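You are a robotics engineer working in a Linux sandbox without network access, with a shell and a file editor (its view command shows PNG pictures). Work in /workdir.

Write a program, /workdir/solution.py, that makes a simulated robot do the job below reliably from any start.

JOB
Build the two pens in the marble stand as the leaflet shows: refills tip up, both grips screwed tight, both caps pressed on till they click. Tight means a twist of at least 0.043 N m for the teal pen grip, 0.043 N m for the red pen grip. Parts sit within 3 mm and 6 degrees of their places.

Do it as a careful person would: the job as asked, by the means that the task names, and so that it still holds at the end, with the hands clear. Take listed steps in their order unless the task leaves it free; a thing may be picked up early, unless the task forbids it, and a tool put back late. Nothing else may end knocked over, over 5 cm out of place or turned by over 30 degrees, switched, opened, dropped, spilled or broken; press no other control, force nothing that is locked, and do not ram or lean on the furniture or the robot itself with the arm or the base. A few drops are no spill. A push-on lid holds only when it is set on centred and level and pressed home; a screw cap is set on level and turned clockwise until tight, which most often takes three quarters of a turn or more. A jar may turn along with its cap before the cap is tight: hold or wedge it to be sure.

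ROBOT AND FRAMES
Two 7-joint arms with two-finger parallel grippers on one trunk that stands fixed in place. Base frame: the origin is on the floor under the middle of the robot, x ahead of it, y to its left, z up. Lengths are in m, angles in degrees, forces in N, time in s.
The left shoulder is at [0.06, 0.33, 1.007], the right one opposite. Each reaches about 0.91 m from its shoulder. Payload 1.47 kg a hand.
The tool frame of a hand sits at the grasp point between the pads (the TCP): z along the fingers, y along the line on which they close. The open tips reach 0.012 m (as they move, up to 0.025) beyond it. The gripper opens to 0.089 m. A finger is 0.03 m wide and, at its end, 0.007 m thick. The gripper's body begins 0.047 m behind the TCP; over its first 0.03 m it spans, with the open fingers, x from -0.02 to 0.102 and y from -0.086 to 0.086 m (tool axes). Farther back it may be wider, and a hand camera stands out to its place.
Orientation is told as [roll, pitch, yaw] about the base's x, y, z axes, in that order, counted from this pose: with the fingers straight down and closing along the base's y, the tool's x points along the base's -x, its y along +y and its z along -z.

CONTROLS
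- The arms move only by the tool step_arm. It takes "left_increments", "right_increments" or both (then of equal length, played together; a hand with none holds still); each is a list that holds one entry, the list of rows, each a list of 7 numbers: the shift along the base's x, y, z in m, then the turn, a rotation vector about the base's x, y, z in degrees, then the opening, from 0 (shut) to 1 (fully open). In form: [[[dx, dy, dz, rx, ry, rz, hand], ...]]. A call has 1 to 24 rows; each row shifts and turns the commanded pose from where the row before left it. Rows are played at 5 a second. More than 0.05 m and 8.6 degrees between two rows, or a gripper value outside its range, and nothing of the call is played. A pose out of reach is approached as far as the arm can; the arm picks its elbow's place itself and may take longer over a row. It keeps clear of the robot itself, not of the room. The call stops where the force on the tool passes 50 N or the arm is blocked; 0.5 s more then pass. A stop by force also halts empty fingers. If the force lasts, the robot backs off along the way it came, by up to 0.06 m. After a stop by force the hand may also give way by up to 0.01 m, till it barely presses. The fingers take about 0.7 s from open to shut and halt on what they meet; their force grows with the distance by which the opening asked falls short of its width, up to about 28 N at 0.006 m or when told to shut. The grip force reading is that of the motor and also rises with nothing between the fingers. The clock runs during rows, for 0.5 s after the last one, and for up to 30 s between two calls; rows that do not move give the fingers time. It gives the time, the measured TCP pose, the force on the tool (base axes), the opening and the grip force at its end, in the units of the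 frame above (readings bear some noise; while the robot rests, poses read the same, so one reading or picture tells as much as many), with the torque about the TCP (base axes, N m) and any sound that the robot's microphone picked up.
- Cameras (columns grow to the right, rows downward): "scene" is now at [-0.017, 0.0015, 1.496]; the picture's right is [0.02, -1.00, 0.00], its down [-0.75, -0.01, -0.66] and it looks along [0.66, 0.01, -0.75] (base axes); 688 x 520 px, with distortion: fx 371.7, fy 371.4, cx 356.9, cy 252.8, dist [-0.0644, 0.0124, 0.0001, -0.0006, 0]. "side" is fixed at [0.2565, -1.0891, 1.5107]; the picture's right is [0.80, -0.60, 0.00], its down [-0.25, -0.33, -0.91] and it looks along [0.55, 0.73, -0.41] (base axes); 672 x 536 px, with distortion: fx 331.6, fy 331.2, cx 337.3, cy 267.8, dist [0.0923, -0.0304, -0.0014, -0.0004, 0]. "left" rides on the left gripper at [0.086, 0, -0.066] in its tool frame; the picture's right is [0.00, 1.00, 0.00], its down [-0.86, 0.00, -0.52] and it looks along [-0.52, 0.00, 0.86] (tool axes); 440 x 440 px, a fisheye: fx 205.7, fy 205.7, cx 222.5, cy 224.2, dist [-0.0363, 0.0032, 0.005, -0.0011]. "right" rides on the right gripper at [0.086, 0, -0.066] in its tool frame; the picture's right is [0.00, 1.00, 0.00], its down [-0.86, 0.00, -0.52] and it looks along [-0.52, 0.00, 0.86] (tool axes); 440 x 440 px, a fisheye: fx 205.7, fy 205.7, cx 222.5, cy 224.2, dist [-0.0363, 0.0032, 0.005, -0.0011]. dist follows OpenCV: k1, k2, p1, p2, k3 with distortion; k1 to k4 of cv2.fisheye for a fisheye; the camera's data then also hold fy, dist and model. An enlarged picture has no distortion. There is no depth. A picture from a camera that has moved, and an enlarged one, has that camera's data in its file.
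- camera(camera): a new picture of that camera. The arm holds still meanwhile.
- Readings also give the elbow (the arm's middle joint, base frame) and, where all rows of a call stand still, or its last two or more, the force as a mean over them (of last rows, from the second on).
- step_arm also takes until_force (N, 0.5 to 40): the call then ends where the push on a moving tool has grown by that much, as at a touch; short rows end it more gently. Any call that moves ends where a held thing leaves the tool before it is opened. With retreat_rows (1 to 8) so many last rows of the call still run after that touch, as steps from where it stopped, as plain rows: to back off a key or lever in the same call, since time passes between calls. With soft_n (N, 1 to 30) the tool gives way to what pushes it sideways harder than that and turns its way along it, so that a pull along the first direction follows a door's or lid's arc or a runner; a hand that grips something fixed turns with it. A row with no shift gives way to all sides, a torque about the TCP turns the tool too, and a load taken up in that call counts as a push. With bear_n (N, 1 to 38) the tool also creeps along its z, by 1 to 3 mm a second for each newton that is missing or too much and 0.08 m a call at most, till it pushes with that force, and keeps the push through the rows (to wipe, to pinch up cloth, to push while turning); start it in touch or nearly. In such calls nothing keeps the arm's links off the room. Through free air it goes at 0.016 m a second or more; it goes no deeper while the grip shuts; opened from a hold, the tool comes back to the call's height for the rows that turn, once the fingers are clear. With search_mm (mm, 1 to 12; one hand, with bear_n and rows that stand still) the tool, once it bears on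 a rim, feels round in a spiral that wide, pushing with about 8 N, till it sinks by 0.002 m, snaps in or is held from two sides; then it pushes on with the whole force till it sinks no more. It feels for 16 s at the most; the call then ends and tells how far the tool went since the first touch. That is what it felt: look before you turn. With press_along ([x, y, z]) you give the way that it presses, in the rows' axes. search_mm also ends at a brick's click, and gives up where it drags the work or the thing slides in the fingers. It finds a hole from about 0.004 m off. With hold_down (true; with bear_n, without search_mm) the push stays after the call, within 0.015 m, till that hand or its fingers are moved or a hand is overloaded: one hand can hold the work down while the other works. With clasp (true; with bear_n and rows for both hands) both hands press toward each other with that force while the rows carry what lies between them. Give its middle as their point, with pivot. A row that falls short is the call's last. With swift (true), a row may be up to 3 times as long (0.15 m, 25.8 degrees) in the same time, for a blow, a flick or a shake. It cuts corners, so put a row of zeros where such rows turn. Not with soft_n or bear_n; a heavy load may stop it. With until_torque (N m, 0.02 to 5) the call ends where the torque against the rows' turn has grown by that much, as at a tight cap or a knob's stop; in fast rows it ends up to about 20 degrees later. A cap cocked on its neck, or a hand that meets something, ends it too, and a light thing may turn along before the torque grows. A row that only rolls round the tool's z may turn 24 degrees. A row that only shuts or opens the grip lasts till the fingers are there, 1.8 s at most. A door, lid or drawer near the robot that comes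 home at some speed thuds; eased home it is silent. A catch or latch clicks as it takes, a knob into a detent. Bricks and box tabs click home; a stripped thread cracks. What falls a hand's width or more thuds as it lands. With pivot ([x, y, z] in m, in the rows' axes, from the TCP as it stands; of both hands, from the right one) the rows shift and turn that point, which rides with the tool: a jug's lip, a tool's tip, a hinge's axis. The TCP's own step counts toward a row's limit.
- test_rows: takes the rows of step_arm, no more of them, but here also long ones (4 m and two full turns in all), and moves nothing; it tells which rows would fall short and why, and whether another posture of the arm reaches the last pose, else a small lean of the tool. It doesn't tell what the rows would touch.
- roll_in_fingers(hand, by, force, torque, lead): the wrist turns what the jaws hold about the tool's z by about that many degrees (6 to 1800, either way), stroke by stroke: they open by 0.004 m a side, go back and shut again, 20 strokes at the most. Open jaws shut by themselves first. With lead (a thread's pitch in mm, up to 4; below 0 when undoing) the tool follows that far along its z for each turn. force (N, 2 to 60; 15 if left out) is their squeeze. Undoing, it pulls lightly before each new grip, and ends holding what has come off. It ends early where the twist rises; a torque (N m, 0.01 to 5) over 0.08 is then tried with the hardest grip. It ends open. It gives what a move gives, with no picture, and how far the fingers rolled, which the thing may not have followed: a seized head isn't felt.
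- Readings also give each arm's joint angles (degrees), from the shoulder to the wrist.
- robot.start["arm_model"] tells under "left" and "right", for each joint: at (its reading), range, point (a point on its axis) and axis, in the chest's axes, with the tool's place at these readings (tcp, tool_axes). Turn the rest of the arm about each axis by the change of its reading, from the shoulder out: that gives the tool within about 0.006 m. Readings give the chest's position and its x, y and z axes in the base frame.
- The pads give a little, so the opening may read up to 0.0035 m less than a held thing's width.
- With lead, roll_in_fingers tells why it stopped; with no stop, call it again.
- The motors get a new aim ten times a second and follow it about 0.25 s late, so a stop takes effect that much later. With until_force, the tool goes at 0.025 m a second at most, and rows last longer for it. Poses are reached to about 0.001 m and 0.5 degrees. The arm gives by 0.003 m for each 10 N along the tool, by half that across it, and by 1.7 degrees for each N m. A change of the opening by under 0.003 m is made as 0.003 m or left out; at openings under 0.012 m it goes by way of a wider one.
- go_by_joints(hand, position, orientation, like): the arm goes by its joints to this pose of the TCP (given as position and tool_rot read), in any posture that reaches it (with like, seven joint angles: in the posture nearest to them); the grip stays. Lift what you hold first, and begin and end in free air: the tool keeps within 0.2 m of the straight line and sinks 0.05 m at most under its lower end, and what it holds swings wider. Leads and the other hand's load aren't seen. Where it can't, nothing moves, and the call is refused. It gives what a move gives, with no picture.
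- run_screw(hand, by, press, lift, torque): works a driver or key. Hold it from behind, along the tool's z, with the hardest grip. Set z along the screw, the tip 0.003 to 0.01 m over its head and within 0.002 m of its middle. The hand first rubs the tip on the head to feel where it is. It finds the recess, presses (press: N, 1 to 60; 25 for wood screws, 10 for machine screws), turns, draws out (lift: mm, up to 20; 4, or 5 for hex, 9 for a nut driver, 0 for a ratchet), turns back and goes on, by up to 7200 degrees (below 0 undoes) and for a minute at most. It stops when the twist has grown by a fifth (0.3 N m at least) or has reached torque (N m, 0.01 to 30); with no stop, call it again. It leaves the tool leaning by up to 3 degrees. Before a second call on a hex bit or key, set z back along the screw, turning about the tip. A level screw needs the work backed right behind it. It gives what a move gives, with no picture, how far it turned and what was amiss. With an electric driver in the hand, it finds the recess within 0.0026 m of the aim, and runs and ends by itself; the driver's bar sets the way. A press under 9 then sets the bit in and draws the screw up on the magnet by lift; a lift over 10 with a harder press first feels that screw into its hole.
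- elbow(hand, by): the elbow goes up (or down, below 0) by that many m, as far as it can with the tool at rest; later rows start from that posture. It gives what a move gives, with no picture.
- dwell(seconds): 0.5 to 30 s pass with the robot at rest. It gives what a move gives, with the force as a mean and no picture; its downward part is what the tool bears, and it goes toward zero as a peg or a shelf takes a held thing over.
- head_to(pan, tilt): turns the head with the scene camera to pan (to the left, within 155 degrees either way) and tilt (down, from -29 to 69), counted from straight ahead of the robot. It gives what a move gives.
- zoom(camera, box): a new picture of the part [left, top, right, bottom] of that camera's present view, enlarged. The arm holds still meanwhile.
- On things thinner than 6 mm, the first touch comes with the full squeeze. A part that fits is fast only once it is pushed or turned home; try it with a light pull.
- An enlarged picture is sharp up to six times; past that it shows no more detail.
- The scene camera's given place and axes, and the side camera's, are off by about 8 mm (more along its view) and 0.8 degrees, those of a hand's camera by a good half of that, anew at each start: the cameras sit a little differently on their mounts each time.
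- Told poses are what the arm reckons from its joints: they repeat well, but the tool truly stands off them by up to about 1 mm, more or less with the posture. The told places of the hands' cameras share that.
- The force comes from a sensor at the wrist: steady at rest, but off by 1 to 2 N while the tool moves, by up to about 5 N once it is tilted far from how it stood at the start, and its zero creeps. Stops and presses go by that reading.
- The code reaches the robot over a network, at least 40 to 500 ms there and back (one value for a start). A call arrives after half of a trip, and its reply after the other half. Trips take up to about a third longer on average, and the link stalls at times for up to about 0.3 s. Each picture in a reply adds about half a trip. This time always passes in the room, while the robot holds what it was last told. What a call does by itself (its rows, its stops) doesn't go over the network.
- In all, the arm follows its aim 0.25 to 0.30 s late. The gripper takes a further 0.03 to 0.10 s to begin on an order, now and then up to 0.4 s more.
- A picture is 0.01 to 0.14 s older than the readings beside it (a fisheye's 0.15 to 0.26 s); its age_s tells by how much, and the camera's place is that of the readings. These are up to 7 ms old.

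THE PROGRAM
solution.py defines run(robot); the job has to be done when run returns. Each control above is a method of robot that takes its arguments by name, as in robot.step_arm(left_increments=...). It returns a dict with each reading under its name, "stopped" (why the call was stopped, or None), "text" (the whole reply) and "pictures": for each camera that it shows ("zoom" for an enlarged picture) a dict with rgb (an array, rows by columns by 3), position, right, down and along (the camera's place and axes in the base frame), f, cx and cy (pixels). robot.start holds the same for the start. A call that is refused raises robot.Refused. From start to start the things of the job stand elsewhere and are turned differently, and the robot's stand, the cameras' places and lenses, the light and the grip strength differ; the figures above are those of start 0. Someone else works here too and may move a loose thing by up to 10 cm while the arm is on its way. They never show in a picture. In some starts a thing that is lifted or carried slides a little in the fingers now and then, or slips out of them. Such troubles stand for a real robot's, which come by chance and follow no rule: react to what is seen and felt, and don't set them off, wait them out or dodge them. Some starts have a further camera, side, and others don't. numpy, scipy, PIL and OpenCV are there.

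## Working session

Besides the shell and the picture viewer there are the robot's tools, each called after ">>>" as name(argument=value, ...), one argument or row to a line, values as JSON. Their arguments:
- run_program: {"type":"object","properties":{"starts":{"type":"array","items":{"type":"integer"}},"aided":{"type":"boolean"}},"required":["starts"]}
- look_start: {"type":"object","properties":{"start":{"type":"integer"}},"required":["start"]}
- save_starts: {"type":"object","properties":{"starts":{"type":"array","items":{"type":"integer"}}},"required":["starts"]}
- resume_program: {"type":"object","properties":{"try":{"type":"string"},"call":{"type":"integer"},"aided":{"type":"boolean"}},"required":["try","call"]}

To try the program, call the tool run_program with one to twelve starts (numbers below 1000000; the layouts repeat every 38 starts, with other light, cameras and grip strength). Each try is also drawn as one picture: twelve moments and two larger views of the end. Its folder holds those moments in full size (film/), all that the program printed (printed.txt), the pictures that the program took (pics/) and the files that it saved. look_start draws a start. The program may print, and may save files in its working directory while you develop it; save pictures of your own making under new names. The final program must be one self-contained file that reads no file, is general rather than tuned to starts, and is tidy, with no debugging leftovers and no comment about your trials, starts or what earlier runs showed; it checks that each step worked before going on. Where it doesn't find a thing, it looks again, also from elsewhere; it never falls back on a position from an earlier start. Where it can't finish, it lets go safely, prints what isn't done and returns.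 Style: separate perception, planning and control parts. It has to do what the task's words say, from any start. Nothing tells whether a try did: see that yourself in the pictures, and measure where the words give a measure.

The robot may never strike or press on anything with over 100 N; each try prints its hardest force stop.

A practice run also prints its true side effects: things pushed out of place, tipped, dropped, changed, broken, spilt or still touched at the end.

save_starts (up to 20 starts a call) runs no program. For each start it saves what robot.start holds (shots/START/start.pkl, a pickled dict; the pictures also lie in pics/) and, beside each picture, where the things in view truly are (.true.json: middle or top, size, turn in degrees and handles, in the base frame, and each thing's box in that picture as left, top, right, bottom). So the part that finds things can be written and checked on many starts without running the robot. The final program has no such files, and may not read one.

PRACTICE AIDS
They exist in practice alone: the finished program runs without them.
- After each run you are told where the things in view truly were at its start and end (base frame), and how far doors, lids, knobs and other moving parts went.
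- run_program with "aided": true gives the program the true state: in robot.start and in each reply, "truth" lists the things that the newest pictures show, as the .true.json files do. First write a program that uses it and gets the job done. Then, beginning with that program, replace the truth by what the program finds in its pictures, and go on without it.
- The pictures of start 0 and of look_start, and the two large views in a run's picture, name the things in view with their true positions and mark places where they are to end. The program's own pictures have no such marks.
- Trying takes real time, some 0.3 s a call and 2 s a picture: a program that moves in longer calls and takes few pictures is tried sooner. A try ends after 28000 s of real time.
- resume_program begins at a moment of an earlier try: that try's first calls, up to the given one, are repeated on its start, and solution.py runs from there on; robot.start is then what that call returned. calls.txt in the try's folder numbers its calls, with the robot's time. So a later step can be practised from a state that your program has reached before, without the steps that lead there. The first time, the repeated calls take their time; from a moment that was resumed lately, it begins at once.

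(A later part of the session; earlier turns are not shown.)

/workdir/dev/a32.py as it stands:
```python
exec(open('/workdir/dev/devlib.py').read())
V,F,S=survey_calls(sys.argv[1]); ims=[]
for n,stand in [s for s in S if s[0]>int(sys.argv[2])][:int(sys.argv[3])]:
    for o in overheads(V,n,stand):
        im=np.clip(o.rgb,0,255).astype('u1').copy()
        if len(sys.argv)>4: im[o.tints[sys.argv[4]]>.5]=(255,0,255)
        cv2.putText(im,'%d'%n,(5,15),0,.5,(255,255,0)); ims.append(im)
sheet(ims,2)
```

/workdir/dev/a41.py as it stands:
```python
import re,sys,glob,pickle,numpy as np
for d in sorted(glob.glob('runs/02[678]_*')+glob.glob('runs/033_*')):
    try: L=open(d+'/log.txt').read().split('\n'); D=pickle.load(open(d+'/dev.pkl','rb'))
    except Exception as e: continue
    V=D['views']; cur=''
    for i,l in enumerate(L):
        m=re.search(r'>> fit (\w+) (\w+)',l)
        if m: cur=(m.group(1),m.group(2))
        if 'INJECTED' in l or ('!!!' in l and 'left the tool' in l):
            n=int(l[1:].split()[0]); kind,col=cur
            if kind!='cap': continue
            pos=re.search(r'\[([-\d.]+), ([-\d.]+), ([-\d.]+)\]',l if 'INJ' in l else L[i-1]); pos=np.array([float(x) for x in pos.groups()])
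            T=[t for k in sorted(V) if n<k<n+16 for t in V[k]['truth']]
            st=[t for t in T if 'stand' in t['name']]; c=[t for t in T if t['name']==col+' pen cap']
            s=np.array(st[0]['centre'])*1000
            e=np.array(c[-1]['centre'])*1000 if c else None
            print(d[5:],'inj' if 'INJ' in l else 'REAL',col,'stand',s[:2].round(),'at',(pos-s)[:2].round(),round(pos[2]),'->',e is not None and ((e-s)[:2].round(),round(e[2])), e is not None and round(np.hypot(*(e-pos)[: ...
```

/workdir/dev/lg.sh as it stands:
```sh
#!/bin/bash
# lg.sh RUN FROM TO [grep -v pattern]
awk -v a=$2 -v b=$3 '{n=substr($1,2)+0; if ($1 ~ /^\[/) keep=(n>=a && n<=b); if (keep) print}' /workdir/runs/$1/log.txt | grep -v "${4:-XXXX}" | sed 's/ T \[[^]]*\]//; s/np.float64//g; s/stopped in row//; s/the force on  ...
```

>>> run_program(
  starts=[266,267,270,272,273,276,279,283,289,295,297,263],
  aided=true,
)

```text
start 266: the program ran to its end; ended at 1434 s after 766 calls; force stops 0; side effects: none; picture: runs/034_start266/film.png
truly, at the start (base frame, m): teal pen barrel middle [0.647, 0.186, 0.794], turned -74.0 degrees; brass ring middle [0.533, -0.129, 0.744], turned 146.0 degrees; pen refill middle [0.579, 0.221, 0.809], turned -74.0 degrees; red pen barrel middle [0.632, 0.236, 0.794], turned -74.0 degrees; brass ring middle [0.572, -0.035, 0.744], turned -120.0 degrees; pen refill middle [0.594, 0.171, 0.809], turned -74.0 degrees; teal pen grip middle [0.527, 0.205, 0.78], turned -74.0 degrees; teal pen cap middle [0.568, 0.054, 0.748], turned -172.0 degrees; red pen grip middle [0.541, 0.155, 0.78], turned -74.0 degrees; red pen cap middle [0.548, -0.078, 0.748], turned -82.0 degrees; peg board middle [0.62, -0.2, 0.752], turned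 -90.0 degrees; barrel rack middle [0.587, 0.196, 0.754], turned -74.0 degrees; marble pen stand middle [0.67, -0.015, 0.76], turned -90.0 degrees; diamond border block middle [0.71, 0.41, 0.752], turned 89.0 degrees; letter w block middle [0.779, 0.334, 0.752], turned 86.0 degrees
truly, at the end (base frame, m): teal pen barrel middle [0.67, 0.03, 0.796], turned -91.0 degrees; brass ring middle [0.67, 0.03, 0.84], turned 167.0 degrees; pen refill middle [0.67, -0.06, 0.816], turned -109.0 degrees; red pen barrel middle [0.67, -0.06, 0.796], turned -152.0 degrees; brass ring middle [0.67, -0.06, 0.84], turned -140.0 degrees; pen refill middle [0.67, 0.03, 0.816], turned -77.0 degrees; teal pen grip middle [0.67, 0.03, 0.856], turned -101.0 degrees; teal pen cap middle [0.567, 0.029, 0.764], turned 61.0 degrees; red pen grip middle [0.67, -0.06, 0.856], turned -102.0 degrees; red pen cap middle [0.548, -0.078, 0.748], turned -82.0 degrees; leaflet middle [0.546, 0.68, 0.873], turned 90.0 degrees
[383] Trouble with getting the teal pen's cap put in place: injected drop.
[440] Trouble with getting the teal pen's cap put in place: the part was not found.
[496] Trouble with getting the teal pen's cap put in place: the part was not found.
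[551] Trouble with getting the teal pen's cap put in place: the part was not found.
[605] Trouble with getting the teal pen's cap put in place: the part was not found.
[657] Trouble with getting the teal pen's cap put in place: the part was not found.
[710] Trouble with getting the teal pen's cap put in place: the part was not found.
[765] Trouble with getting the teal pen's cap put in place: the part was not found.
[766] Not done: the teal pen's cap put in place.
[766] Not done: the teal pen's cap turned to the front.
[766] Not done: the teal pen's cap pressed on.
[766] Not done: the red pen's cap put in place.
[766] Not done: the red pen's cap turned to the front.
[766] Not done: the red pen's cap pressed on.
clock 1434.1 calls 766

start 267: the program ran to its end; ended at 1387 s after 671 calls; force stops 0; side effects: none; picture: runs/034_start267/film.png
truly, at the start (base frame, m): teal pen barrel middle [0.661, 0.224, 0.794], turned -79.0 degrees; pen refill middle [0.597, 0.264, 0.809], turned -79.0 degrees; red pen barrel middle [0.65, 0.275, 0.794], turned -79.0 degrees; pen refill middle [0.607, 0.213, 0.809], turned -79.0 degrees; teal pen grip middle [0.543, 0.253, 0.78], turned -79.0 degrees; teal pen cap middle [0.555, -0.043, 0.748], turned -65.0 degrees; red pen grip middle [0.553, 0.202, 0.78], turned -79.0 degrees; red pen cap middle [0.699, -0.096, 0.756], turned 19.0 degrees; barrel rack middle [0.602, 0.239, 0.754], turned -79.0 degrees; peg board middle [0.687, -0.156, 0.752], turned -90.0 degrees
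truly, at the end (base frame, m): teal pen barrel middle [0.72, 0.08, 0.796], turned -90.0 degrees; brass ring middle [0.72, 0.08, 0.84], turned 179.0 degrees; pen refill middle [0.72, -0.01, 0.816], turned -106.0 degrees; red pen barrel middle [0.72, -0.01, 0.796], turned -91.0 degrees; brass ring middle [0.72, -0.01, 0.84], turned 11.0 degrees; pen refill middle [0.72, 0.08, 0.816], turned -95.0 degrees; teal pen grip middle [0.72, 0.08, 0.856], turned -90.0 degrees; teal pen cap middle [0.77, -0.038, 0.75], turned -177.0 degrees; red pen grip middle [0.72, -0.01, 0.856], turned -101.0 degrees; red pen cap middle [0.699, -0.096, 0.756], turned 19.0 degrees
[129] Trouble with getting the teal pen's ring put in place: the ring is not where it was.
[459] Trouble with getting the teal pen's cap put in place: injected drop.
[497] Trouble with getting the teal pen's cap put in place: no hand can get at the part.
[519] Trouble with getting the teal pen's cap put in place: no hand can get at the part.
[556] Trouble with getting the teal pen's cap put in place: no hand can get at the part.
[578] Trouble with getting the teal pen's cap put in place: no hand can get at the part.
[614] Trouble with getting the teal pen's cap put in place: no hand can get at the part.
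[636] Trouble with getting the teal pen's cap put in place: no hand can get at the part.
[670] Trouble with getting the teal pen's cap put in place: no hand can get at the part.
[671] Not done: the teal pen's cap put in place.
[671] Not done: the teal pen's cap turned to the front.
[671] Not done: the teal pen's cap pressed on.
[671] Not done: the red pen's cap put in place.
[671] Not done: the red pen's cap turned to the front.
[671] Not done: the red pen's cap pressed on.
clock 1386.6 calls 671

start 270: the program ran to its end; ended at 1534 s after 747 calls; force stops 0; side effects: pen teal cap on the floor; picture: runs/034_start270/film.png
truly, at the start (base frame, m): teal pen barrel middle [0.748, 0.111, 0.794], turned -75.0 degrees; brass ring middle [0.6, -0.294, 0.744], turned -113.0 degrees; pen refill middle [0.681, 0.147, 0.809], turned -75.0 degrees; red pen barrel middle [0.734, 0.161, 0.794], turned -75.0 degrees; brass ring middle [0.642, -0.155, 0.744], turned 52.0 degrees; pen refill middle [0.695, 0.097, 0.809], turned -75.0 degrees; teal pen grip middle [0.628, 0.132, 0.78], turned -75.0 degrees; teal pen cap middle [0.583, -0.108, 0.748], turned 39.0 degrees; red pen grip middle [0.642, 0.082, 0.78], turned -75.0 degrees; red pen cap middle [0.678, -0.012, 0.748], turned 146.0 degrees; barrel rack middle [0.688, 0.122, 0.754], turned -75.0 degrees; peg board middle [0.72, -0.25, 0.752], turned -90.0 degrees
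truly, at the end (base frame, m): teal pen barrel middle [0.77, -0.02, 0.796], turned -91.0 degrees; brass ring middle [0.77, -0.11, 0.84], turned -134.0 degrees; pen refill middle [0.77, -0.02, 0.816], turned -85.0 degrees; red pen barrel middle [0.77, -0.11, 0.796], turned -32.0 degrees; brass ring middle [0.77, -0.02, 0.84], turned 78.0 degrees; pen refill middle [0.77, -0.11, 0.816], turned -99.0 degrees; teal pen grip middle [0.77, -0.02, 0.856], turned -91.0 degrees; teal pen cap middle [0.412, 0.009, 0.008], turned -109.0 degrees; red pen grip middle [0.77, -0.11, 0.856], turned -99.0 degrees; red pen cap middle [0.678, -0.012, 0.748], turned 146.0 degrees
[455] Trouble with getting the teal pen's cap put in place: injected drop.
[499] Trouble with getting the teal pen's cap put in place: the part was not found.
[540] Trouble with getting the teal pen's cap put in place: the part was not found.
[581] Trouble with getting the teal pen's cap put in place: the part was not found.
[622] Trouble with getting the teal pen's cap put in place: the part was not found.
[664] Trouble with getting the teal pen's cap put in place: the part was not found.
[705] Trouble with getting the teal pen's cap put in place: the part was not found.
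[746] Trouble with getting the teal pen's cap put in place: the part was not found.
[747] Not done: the teal pen's cap put in place.
[747] Not done: the teal pen's cap turned to the front.
[747] Not done: the teal pen's cap pressed on.
[747] Not done: the red pen's cap put in place.
[747] Not done: the red pen's cap turned to the front.
[747] Not done: the red pen's cap pressed on.
clock 1533.3 calls 747

start 272: the program ran to its end; ended at 1602 s after 753 calls; force stops 0; side effects: pen teal cap on the floor; picture: runs/034_start272/film.png
truly, at the start (base frame, m): teal pen barrel middle [0.738, 0.169, 0.794], turned -89.0 degrees; brass ring middle [0.803, 0.105, 0.744], turned 151.0 degrees; pen refill middle [0.683, 0.221, 0.809], turned -89.0 degrees; red pen barrel middle [0.738, 0.221, 0.794], turned -89.0 degrees; brass ring middle [0.747, -0.144, 0.744], turned 62.0 degrees; pen refill middle [0.683, 0.169, 0.809], turned -89.0 degrees; teal pen grip middle [0.628, 0.22, 0.78], turned -89.0 degrees; teal pen cap middle [0.61, -0.216, 0.748], turned 144.0 degrees; red pen grip middle [0.628, 0.168, 0.78], turned -89.0 degrees; red pen cap middle [0.634, -0.108, 0.761], turned 71.0 degrees; peg board middle [0.635, -0.081, 0.752], turned -88.0 degrees; barrel rack middle [0.683, 0.195, 0.754], turned -89.0 degrees; marble pen stand middle [0.77, -0.015, 0.76], turned -90.0 degrees
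truly, at the end (base frame, m): teal pen barrel middle [0.77, 0.03, 0.796], turned -91.0 degrees; brass ring middle [0.77, -0.059, 0.84], turned 178.0 degrees; pen refill middle [0.77, -0.06, 0.816], turned -76.0 degrees; red pen barrel middle [0.77, -0.06, 0.796], turned -91.0 degrees; brass ring middle [0.77, 0.03, 0.84], turned 40.0 degrees; pen refill middle [0.77, 0.03, 0.816], turned -107.0 degrees; teal pen grip middle [0.77, 0.03, 0.856], turned -112.0 degrees; teal pen cap middle [-0.059, -0.34, 0.008], turned 10.0 degrees; red pen grip middle [0.77, -0.06, 0.856], turned -102.0 degrees; red pen cap middle [0.634, -0.108, 0.761], turned 71.0 degrees
[455] Trouble with getting the teal pen's cap put in place: injected drop.
[497] Trouble with getting the teal pen's cap put in place: the part was not found.
[539] Trouble with getting the teal pen's cap put in place: the part was not found.
[582] Trouble with getting the teal pen's cap put in place: the part was not found.
[623] Trouble with getting the teal pen's cap put in place: the part was not found.
[667] Trouble with getting the teal pen's cap put in place: the part was not found.
[710] Trouble with getting the teal pen's cap put in place: the part was not found.
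[752] Trouble with getting the teal pen's cap put in place: the part was not found.
[753] Not done: the teal pen's cap put in place.
[753] Not done: the teal pen's cap turned to the front.
[753] Not done: the teal pen's cap pressed on.
[753] Not done: the red pen's cap put in place.
[753] Not done: the red pen's cap turned to the front.
[753] Not done: the red pen's cap pressed on.
clock 1601.4 calls 753

start 273: the program ran to its end; ended at 1055 s after 553 calls; force stops 0; side effects: none; picture: runs/034_start273/film.png
truly, at the start (base frame, m): teal pen barrel middle [0.638, 0.172, 0.794], turned -78.0 degrees; brass ring middle [0.476, -0.171, 0.744], turned 126.0 degrees; pen refill middle [0.573, 0.211, 0.809], turned -78.0 degrees; red pen barrel middle [0.626, 0.222, 0.794], turned -78.0 degrees; brass ring middle [0.56, 0.004, 0.744], turned 163.0 degrees; pen refill middle [0.584, 0.16, 0.809], turned -78.0 degrees; teal pen grip middle [0.519, 0.199, 0.78], turned -78.0 degrees; teal pen cap middle [0.463, -0.05, 0.748], turned -147.0 degrees; red pen grip middle [0.53, 0.148, 0.78], turned -78.0 degrees; red pen cap middle [0.56, -0.052, 0.748], turned -117.0 degrees; marble pen stand middle [0.67, -0.015, 0.76], turned -90.0 degrees; peg board middle [0.62, -0.2, 0.752], turned -90.0 degrees; barrel rack middle [0.578, 0.185, 0.754], turned -78.0 degrees; leaflet middle [0.835, 0.063, 0.873], turned -90.0 degrees
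truly, at the end (base frame, m): teal pen barrel middle [0.67, 0.03, 0.796], turned -31.0 degrees; brass ring middle [0.67, 0.03, 0.84], turned 145.0 degrees; pen refill middle [0.669, 0.03, 0.816], turned -110.0 degrees; red pen barrel middle [0.67, -0.06, 0.796], turned -151.0 degrees; brass ring middle [0.67, -0.06, 0.84], turned 153.0 degrees; pen refill middle [0.67, -0.06, 0.816], turned -108.0 degrees; teal pen grip middle [0.67, 0.03, 0.856], turned -100.0 degrees; teal pen cap middle [0.721, 0.078, 0.749], turned -6.0 degrees; red pen grip middle [0.67, -0.06, 0.856], turned -121.0 degrees; red pen cap middle [0.56, -0.052, 0.748], turned -117.0 degrees; leaflet middle [0.546, 0.68, 0.873], turned 90.0 degrees
[391] Trouble with getting the teal pen's cap put in place: injected drop.
[415] Trouble with getting the teal pen's cap put in place: no hand can get at the part.
[439] Trouble with getting the teal pen's cap put in place: no hand can get at the part.
[462] Trouble with getting the teal pen's cap put in place: no hand can get at the part.
[484] Trouble with getting the teal pen's cap put in place: no hand can get at the part.
[507] Trouble with getting the teal pen's cap put in place: no hand can get at the part.
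[529] Trouble with getting the teal pen's cap put in place: no hand can get at the part.
[552] Trouble with getting the teal pen's cap put in place: no hand can get at the part.
[553] Not done: the teal pen's cap put in place.
[553] Not done: the teal pen's cap turned to the front.
[553] Not done: the teal pen's cap pressed on.
[553] Not done: the red pen's cap put in place.
[553] Not done: the red pen's cap turned to the front.
[553] Not done: the red pen's cap pressed on.
clock 1055.2 calls 553

start 276: the program ran to its end; ended at 1266 s after 718 calls; force stops 0; side effects: none; picture: runs/034_start276/film.png
truly, at the start (base frame, m): teal pen barrel middle [0.632, 0.073, 0.794], turned -122.0 degrees; brass ring middle [0.501, -0.086, 0.744], turned 30.0 degrees; pen refill middle [0.613, 0.146, 0.809], turned -122.0 degrees; red pen barrel middle [0.659, 0.117, 0.794], turned -122.0 degrees; brass ring middle [0.483, -0.241, 0.744], turned 42.0 degrees; pen refill middle [0.585, 0.102, 0.809], turned -122.0 degrees; teal pen grip middle [0.566, 0.175, 0.78], turned -122.0 degrees; teal pen cap middle [0.556, -0.159, 0.748], turned 70.0 degrees; red pen grip middle [0.538, 0.131, 0.78], turned -122.0 degrees; red pen cap middle [0.569, -0.205, 0.754], turned 108.0 degrees; barrel rack middle [0.599, 0.124, 0.754], turned -122.0 degrees; marble pen stand middle [0.67, -0.065, 0.76], turned -90.0 degrees; peg board middle [0.636, -0.254, 0.752], turned -98.0 degrees
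truly, at the end (base frame, m): teal pen barrel middle [0.67, -0.02, 0.796], turned -91.0 degrees; brass ring middle [0.67, -0.11, 0.84], turned 41.0 degrees; pen refill middle [0.67, -0.11, 0.816], turned -143.0 degrees; red pen barrel middle [0.67, -0.11, 0.796], turned -152.0 degrees; brass ring middle [0.67, -0.02, 0.84], turned 64.0 degrees; pen refill middle [0.671, -0.02, 0.816], turned -152.0 degrees; teal pen grip middle [0.67, -0.02, 0.856], turned -141.0 degrees; teal pen cap middle [0.72, 0.0, 0.764], turned 41.0 degrees; red pen grip middle [0.67, -0.11, 0.856], turned -131.0 degrees; red pen cap middle [0.569, -0.205, 0.754], turned 108.0 degrees; leaflet middle [0.546, 0.63, 0.873], turned 90.0 degrees
[386] Trouble with getting the teal pen's cap put in place: injected drop.
[434] Trouble with getting the teal pen's cap put in place: the part was not found.
[483] Trouble with getting the teal pen's cap put in place: the part was not found.
[529] Trouble with getting the teal pen's cap put in place: the part was not found.
[576] Trouble with getting the teal pen's cap put in place: the part was not found.
[623] Trouble with getting the teal pen's cap put in place: the part was not found.
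[669] Trouble with getting the teal pen's cap put in place: the part was not found.
[716] Trouble with getting the teal pen's cap put in place: the part was not found.
[718] Not done: the teal pen's cap put in place.
[718] Not done: the teal pen's cap turned to the front.
[718] Not done: the teal pen's cap pressed on.
[718] Not done: the red pen's cap put in place.
[718] Not done: the red pen's cap turned to the front.
[718] Not done: the red pen's cap pressed on.
clock 1265.5 calls 718

start 279: the program ran to its end; ended at 1612 s after 724 calls; force stops 0; side effects: none; picture: runs/034_start279/film.png
truly, at the start (base frame, m): teal pen barrel middle [0.641, 0.243, 0.794], turned -65.0 degrees; brass ring middle [0.793, -0.18, 0.744], turned 171.0 degrees; pen refill middle [0.57, 0.267, 0.809], turned -65.0 degrees; red pen barrel middle [0.619, 0.29, 0.794], turned -65.0 degrees; brass ring middle [0.603, -0.17, 0.744], turned 115.0 degrees; pen refill middle [0.592, 0.22, 0.809], turned -65.0 degrees; teal pen grip middle [0.52, 0.244, 0.78], turned -65.0 degrees; teal pen cap middle [0.46, -0.052, 0.76], turned 106.0 degrees; red pen grip middle [0.542, 0.197, 0.78], turned -65.0 degrees; red pen cap middle [0.541, 0.125, 0.748], turned -99.0 degrees; peg board middle [0.507, -0.085, 0.752], turned -90.0 degrees; barrel rack middle [0.581, 0.244, 0.754], turned -65.0 degrees; marble pen stand middle [0.67, 0.035, 0.76], turned -90.0 degrees; diamond border block middle [0.71, 0.46, 0.752], turned 89.0 degrees; letter w block middle [0.779, 0.384, 0.752], turned 86.0 degrees; leaflet middle [0.846, 0.094, 0.873], turned -86.0 degrees
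truly, at the end (base frame, m): teal pen barrel middle [0.67, 0.08, 0.796], turned -91.0 degrees; brass ring middle [0.67, 0.08, 0.84], turned -164.0 degrees; pen refill middle [0.67, 0.08, 0.816], turned -79.0 degrees; red pen barrel middle [0.67, -0.01, 0.796], turned -91.0 degrees; brass ring middle [0.67, -0.01, 0.84], turned 134.0 degrees; pen refill middle [0.671, -0.01, 0.816], turned -83.0 degrees; teal pen grip middle [0.67, 0.08, 0.856], turned -75.0 degrees; teal pen cap middle [0.686, 0.077, 0.887], turned 174.0 degrees; red pen grip middle [0.67, -0.01, 0.856], turned -90.0 degrees; red pen cap middle [0.541, 0.125, 0.748], turned -99.0 degrees; leaflet middle [0.546, 0.73, 0.873], turned 90.0 degrees
[380] Trouble with getting the teal pen's cap put in place: injected drop.
[435] Trouble with getting the teal pen's cap put in place: the part was not found.
[489] Trouble with getting the teal pen's cap put in place: the part was not found.
[541] Trouble with getting the teal pen's cap put in place: the part was not found.
[565] Trouble with getting the teal pen's cap put in place: no hand can get at the part.
[618] Trouble with getting the teal pen's cap put in place: the part was not found.
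[669] Trouble with getting the teal pen's cap put in place: the part was not found.
[723] Trouble with getting the teal pen's cap put in place: the part was not found.
[724] Not done: the teal pen's cap put in place.
[724] Not done: the teal pen's cap turned to the front.
[724] Not done: the teal pen's cap pressed on.
[724] Not done: the red pen's cap put in place.
[724] Not done: the red pen's cap turned to the front.
[724] Not done: the red pen's cap pressed on.
clock 1611.6 calls 724

start 283: the program ran to its end; ended at 1744 s after 850 calls; force stops 1, the hardest at 50 N; side effects: none; picture: runs/034_start283/film.png
truly, at the start (base frame, m): teal pen barrel middle [0.684, 0.049, 0.794], turned -114.0 degrees; brass ring middle [0.59, -0.303, 0.744], turned 180.0 degrees; pen refill middle [0.654, 0.119, 0.809], turned -114.0 degrees; red pen barrel middle [0.704, 0.097, 0.794], turned -114.0 degrees; brass ring middle [0.687, -0.322, 0.756], turned -82.0 degrees; pen refill middle [0.633, 0.071, 0.809], turned -114.0 degrees; teal pen grip middle [0.604, 0.141, 0.78], turned -114.0 degrees; teal pen cap middle [0.493, -0.222, 0.748], turned -122.0 degrees; red pen grip middle [0.583, 0.093, 0.78], turned -114.0 degrees; red pen cap middle [0.486, -0.039, 0.748], turned -22.0 degrees; marble pen stand middle [0.67, -0.115, 0.76], turned -90.0 degrees; peg board middle [0.679, -0.277, 0.752], turned -92.0 degrees; barrel rack middle [0.644, 0.095, 0.754], turned -114.0 degrees; diamond border block middle [0.71, 0.31, 0.752], turned 89.0 degrees
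truly, at the end (base frame, m): teal pen barrel middle [0.67, -0.07, 0.796], turned -151.0 degrees; brass ring middle [0.554, -0.074, 0.75], turned 93.0 degrees; pen refill middle [0.531, -0.076, 0.748], turned -87.0 degrees; red pen barrel middle [0.51, -0.077, 0.749], turned 94.0 degrees; brass ring middle [0.67, -0.07, 0.84], turned -88.0 degrees; pen refill middle [0.671, -0.07, 0.816], turned -121.0 degrees; teal pen grip middle [0.67, -0.07, 0.856], turned -126.0 degrees; teal pen cap middle [0.669, -0.07, 0.87], turned -89.0 degrees; red pen grip middle [0.57, -0.073, 0.749], turned 94.0 degrees; red pen cap middle [0.531, -0.116, 0.748], turned 90.0 degrees; leaflet middle [0.546, 0.58, 0.873], turned 90.0 degrees
[387] Trouble with getting the teal pen's cap put in place: injected drop.
[521] Trouble with getting the red pen's cap put in place: injected drop.
[564] Trouble with getting the red pen's cap put in place: it is not seen in the fingers.
[599] Trouble with getting the red pen's cap put in place: the cap is not where it was.
[646] Trouble with getting the red pen's cap put in place: the pen is not where it was.
[697] Trouble with getting the red pen's cap put in place: the pen is not where it was.
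[745] Trouble with getting the red pen's cap put in place: the pen is not where it was.
[792] Trouble with getting the red pen's cap put in place: the pen is not where it was.
[842] Trouble with getting the red pen's cap put in place: the pen is not where it was.
[850] Not done: the red pen's cap put in place.
[850] Not done: the red pen's cap turned to the front.
[850] Not done: the red pen's cap pressed on.
clock 1744.3 calls 850

start 289: the program ran to its end; ended at 1480 s after 846 calls; force stops 0; side effects: none; picture: runs/034_start289/film.png
truly, at the start (base frame, m): teal pen barrel middle [0.639, 0.148, 0.794], turned -86.0 degrees; brass ring middle [0.621, -0.067, 0.744], turned -22.0 degrees; pen refill middle [0.581, 0.197, 0.809], turned -86.0 degrees; red pen barrel middle [0.636, 0.2, 0.794], turned -86.0 degrees; brass ring middle [0.516, -0.154, 0.744], turned -38.0 degrees; pen refill middle [0.584, 0.145, 0.809], turned -86.0 degrees; teal pen grip middle [0.526, 0.193, 0.78], turned -86.0 degrees; teal pen cap middle [0.558, -0.017, 0.748], turned -2.0 degrees; red pen grip middle [0.53, 0.142, 0.78], turned -86.0 degrees; red pen cap middle [0.747, -0.198, 0.748], turned 5.0 degrees; barrel rack middle [0.583, 0.171, 0.754], turned -86.0 degrees
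truly, at the end (base frame, m): teal pen barrel middle [0.72, 0.03, 0.796], turned -90.0 degrees; brass ring middle [0.72, 0.03, 0.84], turned -12.0 degrees; pen refill middle [0.72, 0.03, 0.816], turned -112.0 degrees; red pen barrel middle [0.72, -0.06, 0.796], turned -150.0 degrees; brass ring middle [0.72, -0.06, 0.84], turned -48.0 degrees; pen refill middle [0.72, -0.059, 0.816], turned -106.0 degrees; teal pen grip middle [0.72, 0.03, 0.856], turned -115.0 degrees; teal pen cap middle [0.719, 0.03, 0.87], turned -91.0 degrees; red pen grip middle [0.72, -0.06, 0.856], turned -87.0 degrees; red pen cap middle [0.132, -0.129, 0.054], turned -37.0 degrees; leaflet middle [0.596, 0.68, 0.873], turned 90.0 degrees
[421] Trouble with getting the teal pen's cap put in place: injected drop.
[581] Trouble with getting the red pen's cap put in place: injected drop.
[621] Trouble with getting the red pen's cap put in place: the part was not found.
[658] Trouble with getting the red pen's cap put in place: the part was not found.
[695] Trouble with getting the red pen's cap put in place: the part was not found.
[732] Trouble with getting the red pen's cap put in place: the part was not found.
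[769] Trouble with getting the red pen's cap put in place: the part was not found.
[808] Trouble with getting the red pen's cap put in place: the part was not found.
[845] Trouble with getting the red pen's cap put in place: the part was not found.
[846] Not done: the red pen's cap put in place.
[846] Not done: the red pen's cap turned to the front.
[846] Not done: the red pen's cap pressed on.
clock 1479.5 calls 846

start 295: the program ran to its end; ended at 1346 s after 788 calls; force stops 0; side effects: none; picture: runs/034_start295/film.png
truly, at the start (base frame, m): teal pen barrel middle [0.733, 0.144, 0.794], turned -69.0 degrees; brass ring middle [0.783, -0.181, 0.744], turned 178.0 degrees; pen refill middle [0.663, 0.173, 0.809], turned -69.0 degrees; red pen barrel middle [0.715, 0.192, 0.794], turned -69.0 degrees; brass ring middle [0.699, -0.189, 0.744], turned -83.0 degrees; pen refill middle [0.682, 0.124, 0.809], turned -69.0 degrees; teal pen grip middle [0.612, 0.154, 0.78], turned -69.0 degrees; teal pen cap middle [0.657, -0.192, 0.748], turned 9.0 degrees; red pen grip middle [0.63, 0.105, 0.78], turned -69.0 degrees; red pen cap middle [0.635, 0.016, 0.748], turned -2.0 degrees; peg board middle [0.595, -0.245, 0.752], turned -82.0 degrees; barrel rack middle [0.672, 0.149, 0.754], turned -69.0 degrees; marble pen stand middle [0.72, -0.065, 0.76], turned -90.0 degrees
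truly, at the end (base frame, m): teal pen barrel middle [0.72, -0.02, 0.796], turned -91.0 degrees; brass ring middle [0.72, -0.02, 0.84], turned 162.0 degrees; pen refill middle [0.719, -0.11, 0.816], turned -75.0 degrees; red pen barrel middle [0.72, -0.11, 0.796], turned -151.0 degrees; brass ring middle [0.72, -0.11, 0.84], turned -77.0 degrees; pen refill middle [0.72, -0.02, 0.816], turned -82.0 degrees; teal pen grip middle [0.72, -0.02, 0.856], turned -90.0 degrees; teal pen cap middle [0.725, -0.016, 0.882], turned 170.0 degrees; red pen grip middle [0.72, -0.11, 0.856], turned -81.0 degrees; red pen cap middle [0.634, 0.016, 0.748], turned -5.0 degrees; leaflet middle [0.596, 0.63, 0.873], turned 90.0 degrees
[407] Trouble with getting the teal pen's cap put in place: the cap is not where it was.
[465] Trouble with getting the teal pen's cap put in place: injected drop.
[518] Trouble with getting the teal pen's cap put in place: the part was not found.
[574] Trouble with getting the teal pen's cap put in place: the part was not found.
[626] Trouble with getting the teal pen's cap put in place: the part was not found.
[681] Trouble with getting the teal pen's cap put in place: the part was not found.
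[734] Trouble with getting the teal pen's cap put in place: the part was not found.
[787] Trouble with getting the teal pen's cap put in place: the part was not found.
[788] Not done: the teal pen's cap put in place.
[788] Not done: the teal pen's cap turned to the front.
[788] Not done: the teal pen's cap pressed on.
[788] Not done: the red pen's cap put in place.
[788] Not done: the red pen's cap turned to the front.
[788] Not done: the red pen's cap pressed on.
clock 1345.6 calls 788

start 297: the program ran to its end; ended at 1199 s after 667 calls; force stops 0; side effects: none; picture: runs/034_start297/film.png
truly, at the start (base frame, m): teal pen barrel middle [0.669, 0.115, 0.794], turned -78.0 degrees; brass ring middle [0.551, -0.158, 0.744], turned 174.0 degrees; pen refill middle [0.604, 0.154, 0.809], turned -78.0 degrees; red pen barrel middle [0.658, 0.166, 0.794], turned -78.0 degrees; pen refill middle [0.615, 0.103, 0.809], turned -78.0 degrees; teal pen grip middle [0.55, 0.142, 0.78], turned -78.0 degrees; teal pen cap middle [0.717, -0.179, 0.748], turned 67.0 degrees; red pen grip middle [0.561, 0.091, 0.78], turned -78.0 degrees; red pen cap middle [0.597, -0.231, 0.754], turned 128.0 degrees; leaflet middle [0.596, -0.93, 0.873], turned 90.0 degrees; barrel rack middle [0.61, 0.128, 0.754], turned -78.0 degrees
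truly, at the end (base frame, m): teal pen barrel middle [0.72, -0.02, 0.796], turned -90.0 degrees; brass ring middle [0.72, -0.11, 0.84], turned 134.0 degrees; pen refill middle [0.72, -0.11, 0.816], turned -85.0 degrees; red pen barrel middle [0.72, -0.11, 0.796], turned -90.0 degrees; brass ring middle [0.72, -0.02, 0.84], turned 168.0 degrees; pen refill middle [0.72, -0.021, 0.816], turned -81.0 degrees; teal pen grip middle [0.72, -0.02, 0.856], turned -87.0 degrees; teal pen cap middle [0.719, -0.02, 0.87], turned -90.0 degrees; red pen grip middle [0.72, -0.11, 0.856], turned -99.0 degrees; red pen cap middle [0.719, -0.11, 0.87], turned -91.0 degrees; leaflet middle [0.596, 0.63, 0.873], turned 90.0 degrees
[410] Trouble with getting the teal pen's cap put in place: injected drop.
[525] Trouble with getting the red pen's cap put in place: injected drop.
[547] Trouble with getting the red pen's cap put in place: no hand can get at the part.
clock 1199.0 calls 667

start 263: the program ran to its end; ended at 1516 s after 763 calls; force stops 0; side effects: none; picture: runs/034_start263/film.png
truly, at the start (base frame, m): teal pen barrel middle [0.726, 0.177, 0.794], turned -97.0 degrees; brass ring middle [0.595, 0.122, 0.744], turned 139.0 degrees; pen refill middle [0.677, 0.235, 0.809], turned -97.0 degrees; red pen barrel middle [0.732, 0.229, 0.794], turned -97.0 degrees; brass ring middle [0.532, -0.149, 0.744], turned -72.0 degrees; pen refill middle [0.671, 0.183, 0.809], turned -97.0 degrees; teal pen grip middle [0.623, 0.242, 0.78], turned -97.0 degrees; teal pen cap middle [0.744, -0.183, 0.748], turned -176.0 degrees; red pen grip middle [0.616, 0.19, 0.78], turned -97.0 degrees; red pen cap middle [0.551, 0.011, 0.748], turned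 -73.0 degrees; peg board middle [0.67, -0.2, 0.752], turned -90.0 degrees; marble pen stand middle [0.72, -0.015, 0.76], turned -90.0 degrees; barrel rack middle [0.674, 0.209, 0.754], turned -97.0 degrees; diamond border block middle [0.76, 0.41, 0.752], turned 89.0 degrees; leaflet middle [0.596, 0.68, 0.873], turned 90.0 degrees; letter w block middle [0.829, 0.334, 0.752], turned 86.0 degrees
truly, at the end (base frame, m): teal pen barrel middle [0.72, 0.029, 0.796], turned -90.0 degrees; brass ring middle [0.72, 0.029, 0.84], turned 120.0 degrees; pen refill middle [0.72, -0.06, 0.816], turned -122.0 degrees; red pen barrel middle [0.72, -0.06, 0.796], turned -152.0 degrees; brass ring middle [0.72, -0.06, 0.84], turned -82.0 degrees; pen refill middle [0.72, 0.03, 0.816], turned -106.0 degrees; teal pen grip middle [0.72, 0.029, 0.856], turned -111.0 degrees; teal pen cap middle [0.719, 0.029, 0.87], turned -90.0 degrees; red pen grip middle [0.72, -0.06, 0.856], turned -115.0 degrees; red pen cap middle [0.735, -0.068, 0.804], turned 155.0 degrees; leaflet middle [0.596, 0.68, 0.873], turned 90.0 degrees
[417] Trouble with getting the teal pen's cap put in place: the right hand did not arrive: stopped in row 15 (right hand): the held thing left the tool; the commanded pose is now the measured one.
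[480] Trouble with getting the teal pen's cap put in place: injected drop.
[603] Trouble with getting the red pen's cap put in place: injected drop.
[627] Trouble with getting the red pen's cap put in place: no hand can get at the part.
[649] Trouble with getting the red pen's cap put in place: no hand can get at the part.
[670] Trouble with getting the red pen's cap put in place: no hand can get at the part.
[701] Trouble with getting the red pen's cap put in place: no hand can get at the part.
[722] Trouble with getting the red pen's cap put in place: no hand can get at the part.
[742] Trouble with getting the red pen's cap put in place: no hand can get at the part.
[762] Trouble with getting the red pen's cap put in place: no hand can get at the part.
[763] Not done: the red pen's cap put in place.
[763] Not done: the red pen's cap turned to the front.
[763] Not done: the red pen's cap pressed on.
clock 1515.5 calls 763
```

```bash
cd /workdir; sed -i "s/glob.glob('runs\/02\[678\]_\*')+glob.glob('runs\/033_\*')/glob.glob('runs\/%s_*'%sys.argv[1])/" dev/a41.py; python3 dev/a41.py 034 | sed 's/array//; s/034_start//' | cut -c1-120; W=170 dev/lg.sh 034_start283 521 565 'RACK\|BOARD\|BARREL\|REFILL\|GRIP\|LEAFLET\|STAND\|fit[0-9]* CAP q0.[0-3]' | grep -v "RING q" | head -60
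```

```text
263 REAL teal stand [720. -15.] at [  20. -170.] 910 -> (([  90., -200.]), 748) 76
263 inj teal stand [720. -15.] at [-123.  -29.] 946 -> (([-165., -138.]), 748) 117
263 inj red stand [720. -15.] at [ 21. -53.] 909 -> (([ 15., -53.]), 804) 6
266 inj teal stand [670. -15.] at [-98.  46.] 846 -> (([-103.,   44.]), 764) 6
267 inj teal stand [720.  35.] at [15. 39.] 921 -> (([ 50., -73.]), 750) 117
270 inj teal stand [770. -65.] at [-203.  -24.] 891 -> (([-358.,   74.]), 8) 183
272 inj teal stand [770. -15.] at [-138. -165.] 931 -> (([-829., -325.]), 8) 709
273 inj teal stand [670. -15.] at [-0. 45.] 923 -> (([51., 93.]), 749) 70
276 inj teal stand [670. -65.] at [ 0. 45.] 923 -> (([50., 65.]), 764) 53
279 inj teal stand [670.  35.] at [ 3. 44.] 923 -> (([16., 42.]), 887) 13
283 inj teal stand [ 668. -116.] at [-39.   4.] 925 -> (([-31.,  26.]), 788) 23
283 inj red stand [ 668. -116.] at [ 18. -55.] 923 -> (([ 16., -54.]), 804) 3
289 inj teal stand [720. -15.] at [-21.  50.] 926 -> (([-33.,  -9.]), 790) 60
289 inj red stand [720. -15.] at [-143.   -8.] 934 -> (([-588., -114.]), 54) 457
295 inj teal stand [720. -65.] at [ 3. 48.] 938 -> (([ 5., 49.]), 882) 3
297 inj teal stand [720. -65.] at [-128.   10.] 930 -> (([-159.,   28.]), 748) 36
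297 inj red stand [720. -65.] at [ -6. -51.] 931 -> (([ 40., -72.]), 788) 51
[521 1033]    . l 2  [670.8,-161.7,955.5] F [1.9,-1.2,0.2] op 0.0 q [74,59,-50,94,-1,-32,44] 
[521 1033] INJECTED cap [686.3,-171.0,923.0] 59 72
[521 1033] !!! Trouble with getting the red pen's cap put in place: injected drop.
[521 1033] >> recover  
[522 1035]    . l 2  [670.8,-161.7,955.5] F [1.6,-1.2,0.2] op 0.012 q [74,59,-50,94,-1,-32,44] 
[523 1036]    . r 2  [360.1,-459.7,1120.2] F [-1.3,0.0,-0.1] op 0.012 q [-20,-39,-2,129,-2,78,2] 
[524 1042]    . l 24  [477.0,31.2,1020.2] F [0.5,-0.5,-0.2] op 0.012 q [-8,-9,42,121,9,47,-6] 
[525 1043]    . l 3  [428.5,79.1,1019.7] F [0.8,-0.9,-0.2] op 0.012 q [-7,-25,36,133,21,50,-15] 
[526 1044]    . l elbow {'by': 0.02014326614612915} [428.9,78.7,1019.6] F [0.6,-0.9,-0.1] op 0.012 q [6,-22,26,133,14,48,-10] 
[527 1047]    . r 8  [429.9,-245.6,1120.2] F [-1.4,0.4,0.6] op 0.012 q [-1,-34,10,127,7,68,-6] 
[528 1049]    . r 6  [429.7,-245.7,1020.6] F [-1.5,0.2,0.4] op 0.012 q [0,-34,11,144,9,52,-7] 
[536 1049]   fit271 CAP q0.65 [696.4,-168.4,748.3] d [4.4,3.3,0.0] ax [53.6,20.2,0.0] yaw 0.0 [535]
[536 1049]   fit272 CAP q0.45 [692.9,-169.2,753.2] d [-3.6,-0.8,4.9] ax [53.4,19.6,-6.7] yaw -159.4 [535,536]
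[536 1049]   fit273 CAP q0.68 [692.8,-169.2,753.2] d [-0.0,0.0,0.0] ax [53.4,19.6,-6.7] yaw -159.4 [535]
[536 1049]   fit275 CAP q0.73 [741.1,-155.2,748.3] d [7.3,2.5,0.0] ax [-57.1,-4.4,0.0] yaw 0.0 [535]
[536 1049]   fit276 CAP q0.50 [745.4,-154.3,741.9] d [4.3,0.8,-6.4] ax [-57.2,-2.9,1.9] yaw -176.7 [535,536]
[536 1049]   fit277 CAP q0.66 [745.4,-154.4,741.9] d [-0.0,-0.0,0.0] ax [-57.2,-2.9,1.9] yaw -176.7 [535]
[536 1049]   fit279 CAP q0.66 [711.5,-163.4,739.8] d [6.9,3.7,0.0] ax [0.0,0.0,57.3] yaw 0.0 [535]
[536 1049]   fit280 CAP q0.55 [715.7,-161.8,734.7] d [4.2,1.6,-5.1] ax [0.0,0.0,57.3] yaw 0.0 [535,536]
[536 1049]   fit281 CAP q0.69 [715.6,-162.0,734.7] d [-0.1,-0.2,0.0] ax [0.0,0.0,57.3] yaw 0.0 [535]
[536 1049]   fit283 CAP q0.45 [665.1,-176.4,788.3] d [-2.3,2.3,0.0] ax [54.0,19.1,0.0] yaw 0.0 [535]
[536 1049]   fit285 CAP q0.47 [660.4,-178.2,797.8] d [0.0,-0.0,0.0] ax [53.7,19.7,-3.9] yaw -159.9 [535]
[536 1049]   fit287 CAP q0.41 [706.6,-162.1,788.3] d [-2.5,2.6,0.0] ax [-54.0,-19.3,0.0] yaw 0.0 [535]
[536 1049]   fit291 CAP q0.86 [683.3,-170.4,779.8] d [3.3,3.7,0.0] ax [0.0,0.0,57.3] yaw 0.0 [535]
[536 1049]   fit292 CAP q0.81 [684.2,-170.2,778.6] d [0.9,0.2,-1.2] ax [0.0,0.0,57.3] yaw 0.0 [535,536]
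[536 1049]   fit293 CAP q0.82 [684.1,-170.1,778.6] d [-0.0,0.0,0.0] ax [0.0,0.0,57.3] yaw 0.0 [535]
[536 1049]   fit294 CAP q0.75 [685.8,-171.7,778.6] d [1.6,-1.6,0.0] ax [0.0,0.0,57.3] yaw 0.0 [536]
[536 1049] << survey 
      red cap [684.2,-170.2,803.8] ax [0. 0. 1.]
[536 1049] >> fit cap red
[537 1064]    . l 19  [358.7,460.1,1119.7] F [0.6,-0.8,-0.5] op 0.012 q [-19,-39,-3,129,-2,78,2] 
[538 1066]    . r 4  [491.2,-174.4,1020.1] F [-1.9,0.6,0.5] op 0.012 q [4,-24,15,142,12,32,-9] 
[539 1068]    . r 5  [490.2,-174.8,947.9] F [-1.7,0.6,0.7] op 0.012 q [5,-17,16,150,13,17,-9] 
[540 1068] << find_on_pen (None,[('red pen cap',[684.0,-170.0,804.0],141.0,0)])
[541 1070]    . r 3  [495.8,-116.1,948.2] F [-1.3,0.1,0.6] op 0.012 q [4,-8,21,136,6,32,-4] 
[542 1071]    . r 3  [495.5,-116.5,946.9] F [-1.5,-0.3,0.5] op 0.012 q [4,-8,21,136,6,32,-4] 
[543 1071] << find_on_pen (None,[('red pen cap',[684.0,-170.0,804.0],141.0,0)])
[544 1074]    . r 8  [507.3,-239.1,948.1] F [-2.1,0.7,0.9] op 0.012 q [0,-17,13,150,10,17,-8] 
[545 1074] << find_on_pen (None,[('red pen cap',[684.0,-170.0,804.0],141.0,0)])
[545 1074] << plan_pick ('right','tilt',22,'held',[-17.4,0.0,41.7],'gap',0.007,'az',132)
[545 1074] >> approach right
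[546 1081]    . r 19  [676.4,-173.1,948.2] F [0.1,-1.5,-0.5] op 0.0329 q [1,52,15,44,7,96,-120] 
[547 1082]    . r 2  [677.8,-170.4,947.9] F [0.4,-1.3,-1.1] op 0.0329 q [1,53,15,43,7,96,-120] 
[548 1084]    . r 3  [677.6,-170.8,946.6] F [0.3,-1.3,-1.5] op 0.0329 q [1,53,15,44,7,96,-120] 
[549 1084]   fit301 CAP q0.87 [682.5,-171.2,779.8] d [-1.7,-1.0,-0.0] ax [0.0,0.0,57.3] yaw 0.0 [549]
[549 1084] << refind ([682.5,-171.2,803.8],[('red pen cap',[684.0,-170.0,804.0],141.0,0)])
[550 1086]    . r 5  [683.2,-170.0,868.0] F [0.0,-1.2,-0.8] op 0.0329 q [0,54,15,54,7,85,-123] 
[551 1086]   fit302 CAP q0.90 [683.1,-171.2,779.8] d [0.6,-0.0,0.0] ax [0.0,0.0,57.3] yaw 0.0 [551]
[551 1086] << refind ([683.1,-171.2,803.8],[('red pen cap',[684.0,-170.0,804.0],141.0,0)])
[551 1086] << still_possible True
[551 1086] >> take right
[552 1087]    . r 2  [684.3,-170.2,868.5] F [0.3,-1.2,-0.8] op 0.0329 q [0,54,15,53,6,85,-123] 
[553 1090]    . r 10 {'until_force': 3} [684.2,-170.2,828.1] F [0.6,-1.0,-1.2] op 0.0329 q [0,56,15,57,6,80,-124] 
[554 1091]    . r 2  [684.1,-170.2,828.9] F [0.8,-1.2,-1.1] op 0.0329 q [0,56,15,57,6,80,-124] 
[555 1093]    . r 5 {'until_force': 3} [683.6,-170.1,825.3] F [0.4,-1.0,-0.9] op 0.0329 q [0,56,15,57,6,79,-124] 
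[556 1094]    . r 2  [682.4,-173.2,825.3] F [-4.3,-5.7,0.9] op 0.0192 q [0,56,15,57,6,80,-124] 
[557 1096]    . r 7  [683.6,-171.3,849.4] F [-0.4,-3.5,-2.2] op 0.0192 q [0,55,15,55,6,83,-123] 
[558 1098]    . r 2  [683.6,-170.9,851.2] F [-0.6,-4.0,-2.6] op 0.0192 q [0,55,15,55,6,83,-123] 
[558 1098] >> insert red
[559 1103]    . r 24  [675.0,-168.3,965.5] F [-0.3,-0.7,-1.4] op 0.0192 q [3,37,11,66,8,79,-91] 
```

```bash
cd /workdir; W=150 dev/lg.sh 034_start266 384 404 'RACK\|BOARD\|BARREL\|REFILL\|GRIP\|LEAFLET\|STAND\|   \. \|RING' | head -24; python3 dev/a32.py 034_start266 384 1 teal
```

```text
[398 784]   fit178 CAP q0.36 [571.0,36.1,748.7] d [-3.1,-0.3,0.0] ax [-23.1,-52.4,0.0] yaw 0.0 [397]
[398 784]   fit179 CAP q0.26 [572.3,37.6,761.3] d [1.3,1.5,12.6] ax [-22.8,-49.0,-19.1] yaw 65.6 [397,398]
[398 784]   fit180 CAP q0.44 [572.9,39.1,761.3] d [0.6,1.5,0.0] ax [-22.8,-49.0,-19.1] yaw 65.6 [397]
[398 784]   fit181 CAP q0.10 [572.2,37.4,761.3] d [-0.1,-0.2,0.0] ax [-22.8,-49.0,-19.1] yaw 65.6 [398]
[398 784]   fit182 CAP q0.37 [552.3,-6.6,748.7] d [-0.3,-4.6,0.0] ax [22.8,52.6,0.0] yaw 0.0 [397]
[398 784]   fit183 CAP q0.27 [554.1,-2.3,749.2] d [1.8,4.4,0.5] ax [22.6,51.1,12.5] yaw 66.4 [397,398]
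[398 784]   fit184 CAP q0.46 [554.2,-2.5,749.2] d [0.1,-0.2,0.0] ax [22.6,51.1,12.5] yaw 66.4 [397]
[398 784]   fit185 CAP q0.08 [554.7,-2.0,749.2] d [0.6,0.3,0.0] ax [22.6,51.1,12.5] yaw 66.4 [398]
[398 784]   fit186 CAP q0.75 [567.5,26.9,740.2] d [0.8,3.3,0.0] ax [0.0,0.0,57.3] yaw 0.0 [397]
[398 784]   fit187 CAP q0.76 [568.8,29.6,743.3] d [1.4,2.7,3.1] ax [0.0,0.0,57.3] yaw 0.0 [397,398]
[398 784]   fit188 CAP q0.75 [568.2,28.3,743.3] d [-0.6,-1.4,0.0] ax [0.0,0.0,57.3] yaw 0.0 [397]
[398 784]   fit189 CAP q0.78 [568.7,29.6,743.3] d [-0.1,0.0,0.0] ax [0.0,0.0,57.3] yaw 0.0 [398]
[400 784]   fit190 CAP q0.68 [527.2,-80.9,748.7] d [-2.2,0.2,0.0] ax [56.7,8.1,0.0] yaw 0.0 [399]
[400 784]   fit191 CAP q0.68 [526.8,-80.6,748.0] d [-0.5,0.3,-0.7] ax [56.7,8.2,-0.4] yaw -171.7 [399,400]
[400 784]   fit192 CAP q0.66 [526.9,-80.6,748.0] d [0.2,0.0,0.0] ax [56.7,8.2,-0.4] yaw -171.7 [399]
[400 784]   fit193 CAP q0.79 [526.5,-80.6,748.0] d [-0.3,-0.0,0.0] ax [56.7,8.2,-0.4] yaw -171.7 [400]
[400 784]   fit194 CAP q0.82 [573.3,-74.3,748.7] d [0.5,-1.3,0.0] ax [-56.7,-8.2,0.0] yaw 0.0 [399]
[400 784]   fit195 CAP q0.79 [572.8,-73.9,747.7] d [-0.4,0.4,-1.1] ax [-56.7,-8.2,0.4] yaw -171.7 [399,400]
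[400 784]   fit196 CAP q0.80 [573.0,-73.9,747.7] d [0.1,0.0,0.0] ax [-56.7,-8.2,0.4] yaw -171.7 [399]
[400 784]   fit197 CAP q0.91 [572.4,-74.0,747.7] d [-0.4,-0.1,0.0] ax [-56.7,-8.2,0.4] yaw -171.7 [400]
[400 784]   fit198 CAP q0.13 [562.0,-73.0,740.2] d [7.1,-5.7,0.0] ax [0.0,0.0,57.3] yaw 0.0 [399]
[400 784]   fit199 CAP q0.12 [561.3,-72.0,735.3] d [-0.7,1.1,-5.0] ax [0.0,0.0,57.3] yaw 0.0 [399,400]
[400 784]   fit200 CAP q0.17 [563.4,-73.0,735.3] d [2.1,-1.1,0.0] ax [0.0,0.0,57.3] yaw 0.0 [399]
[400 784]   fit201 CAP q0.12 [561.5,-71.6,735.3] d [0.2,0.3,0.0] ax [0.0,0.0,57.3] yaw 0.0 [400]
```

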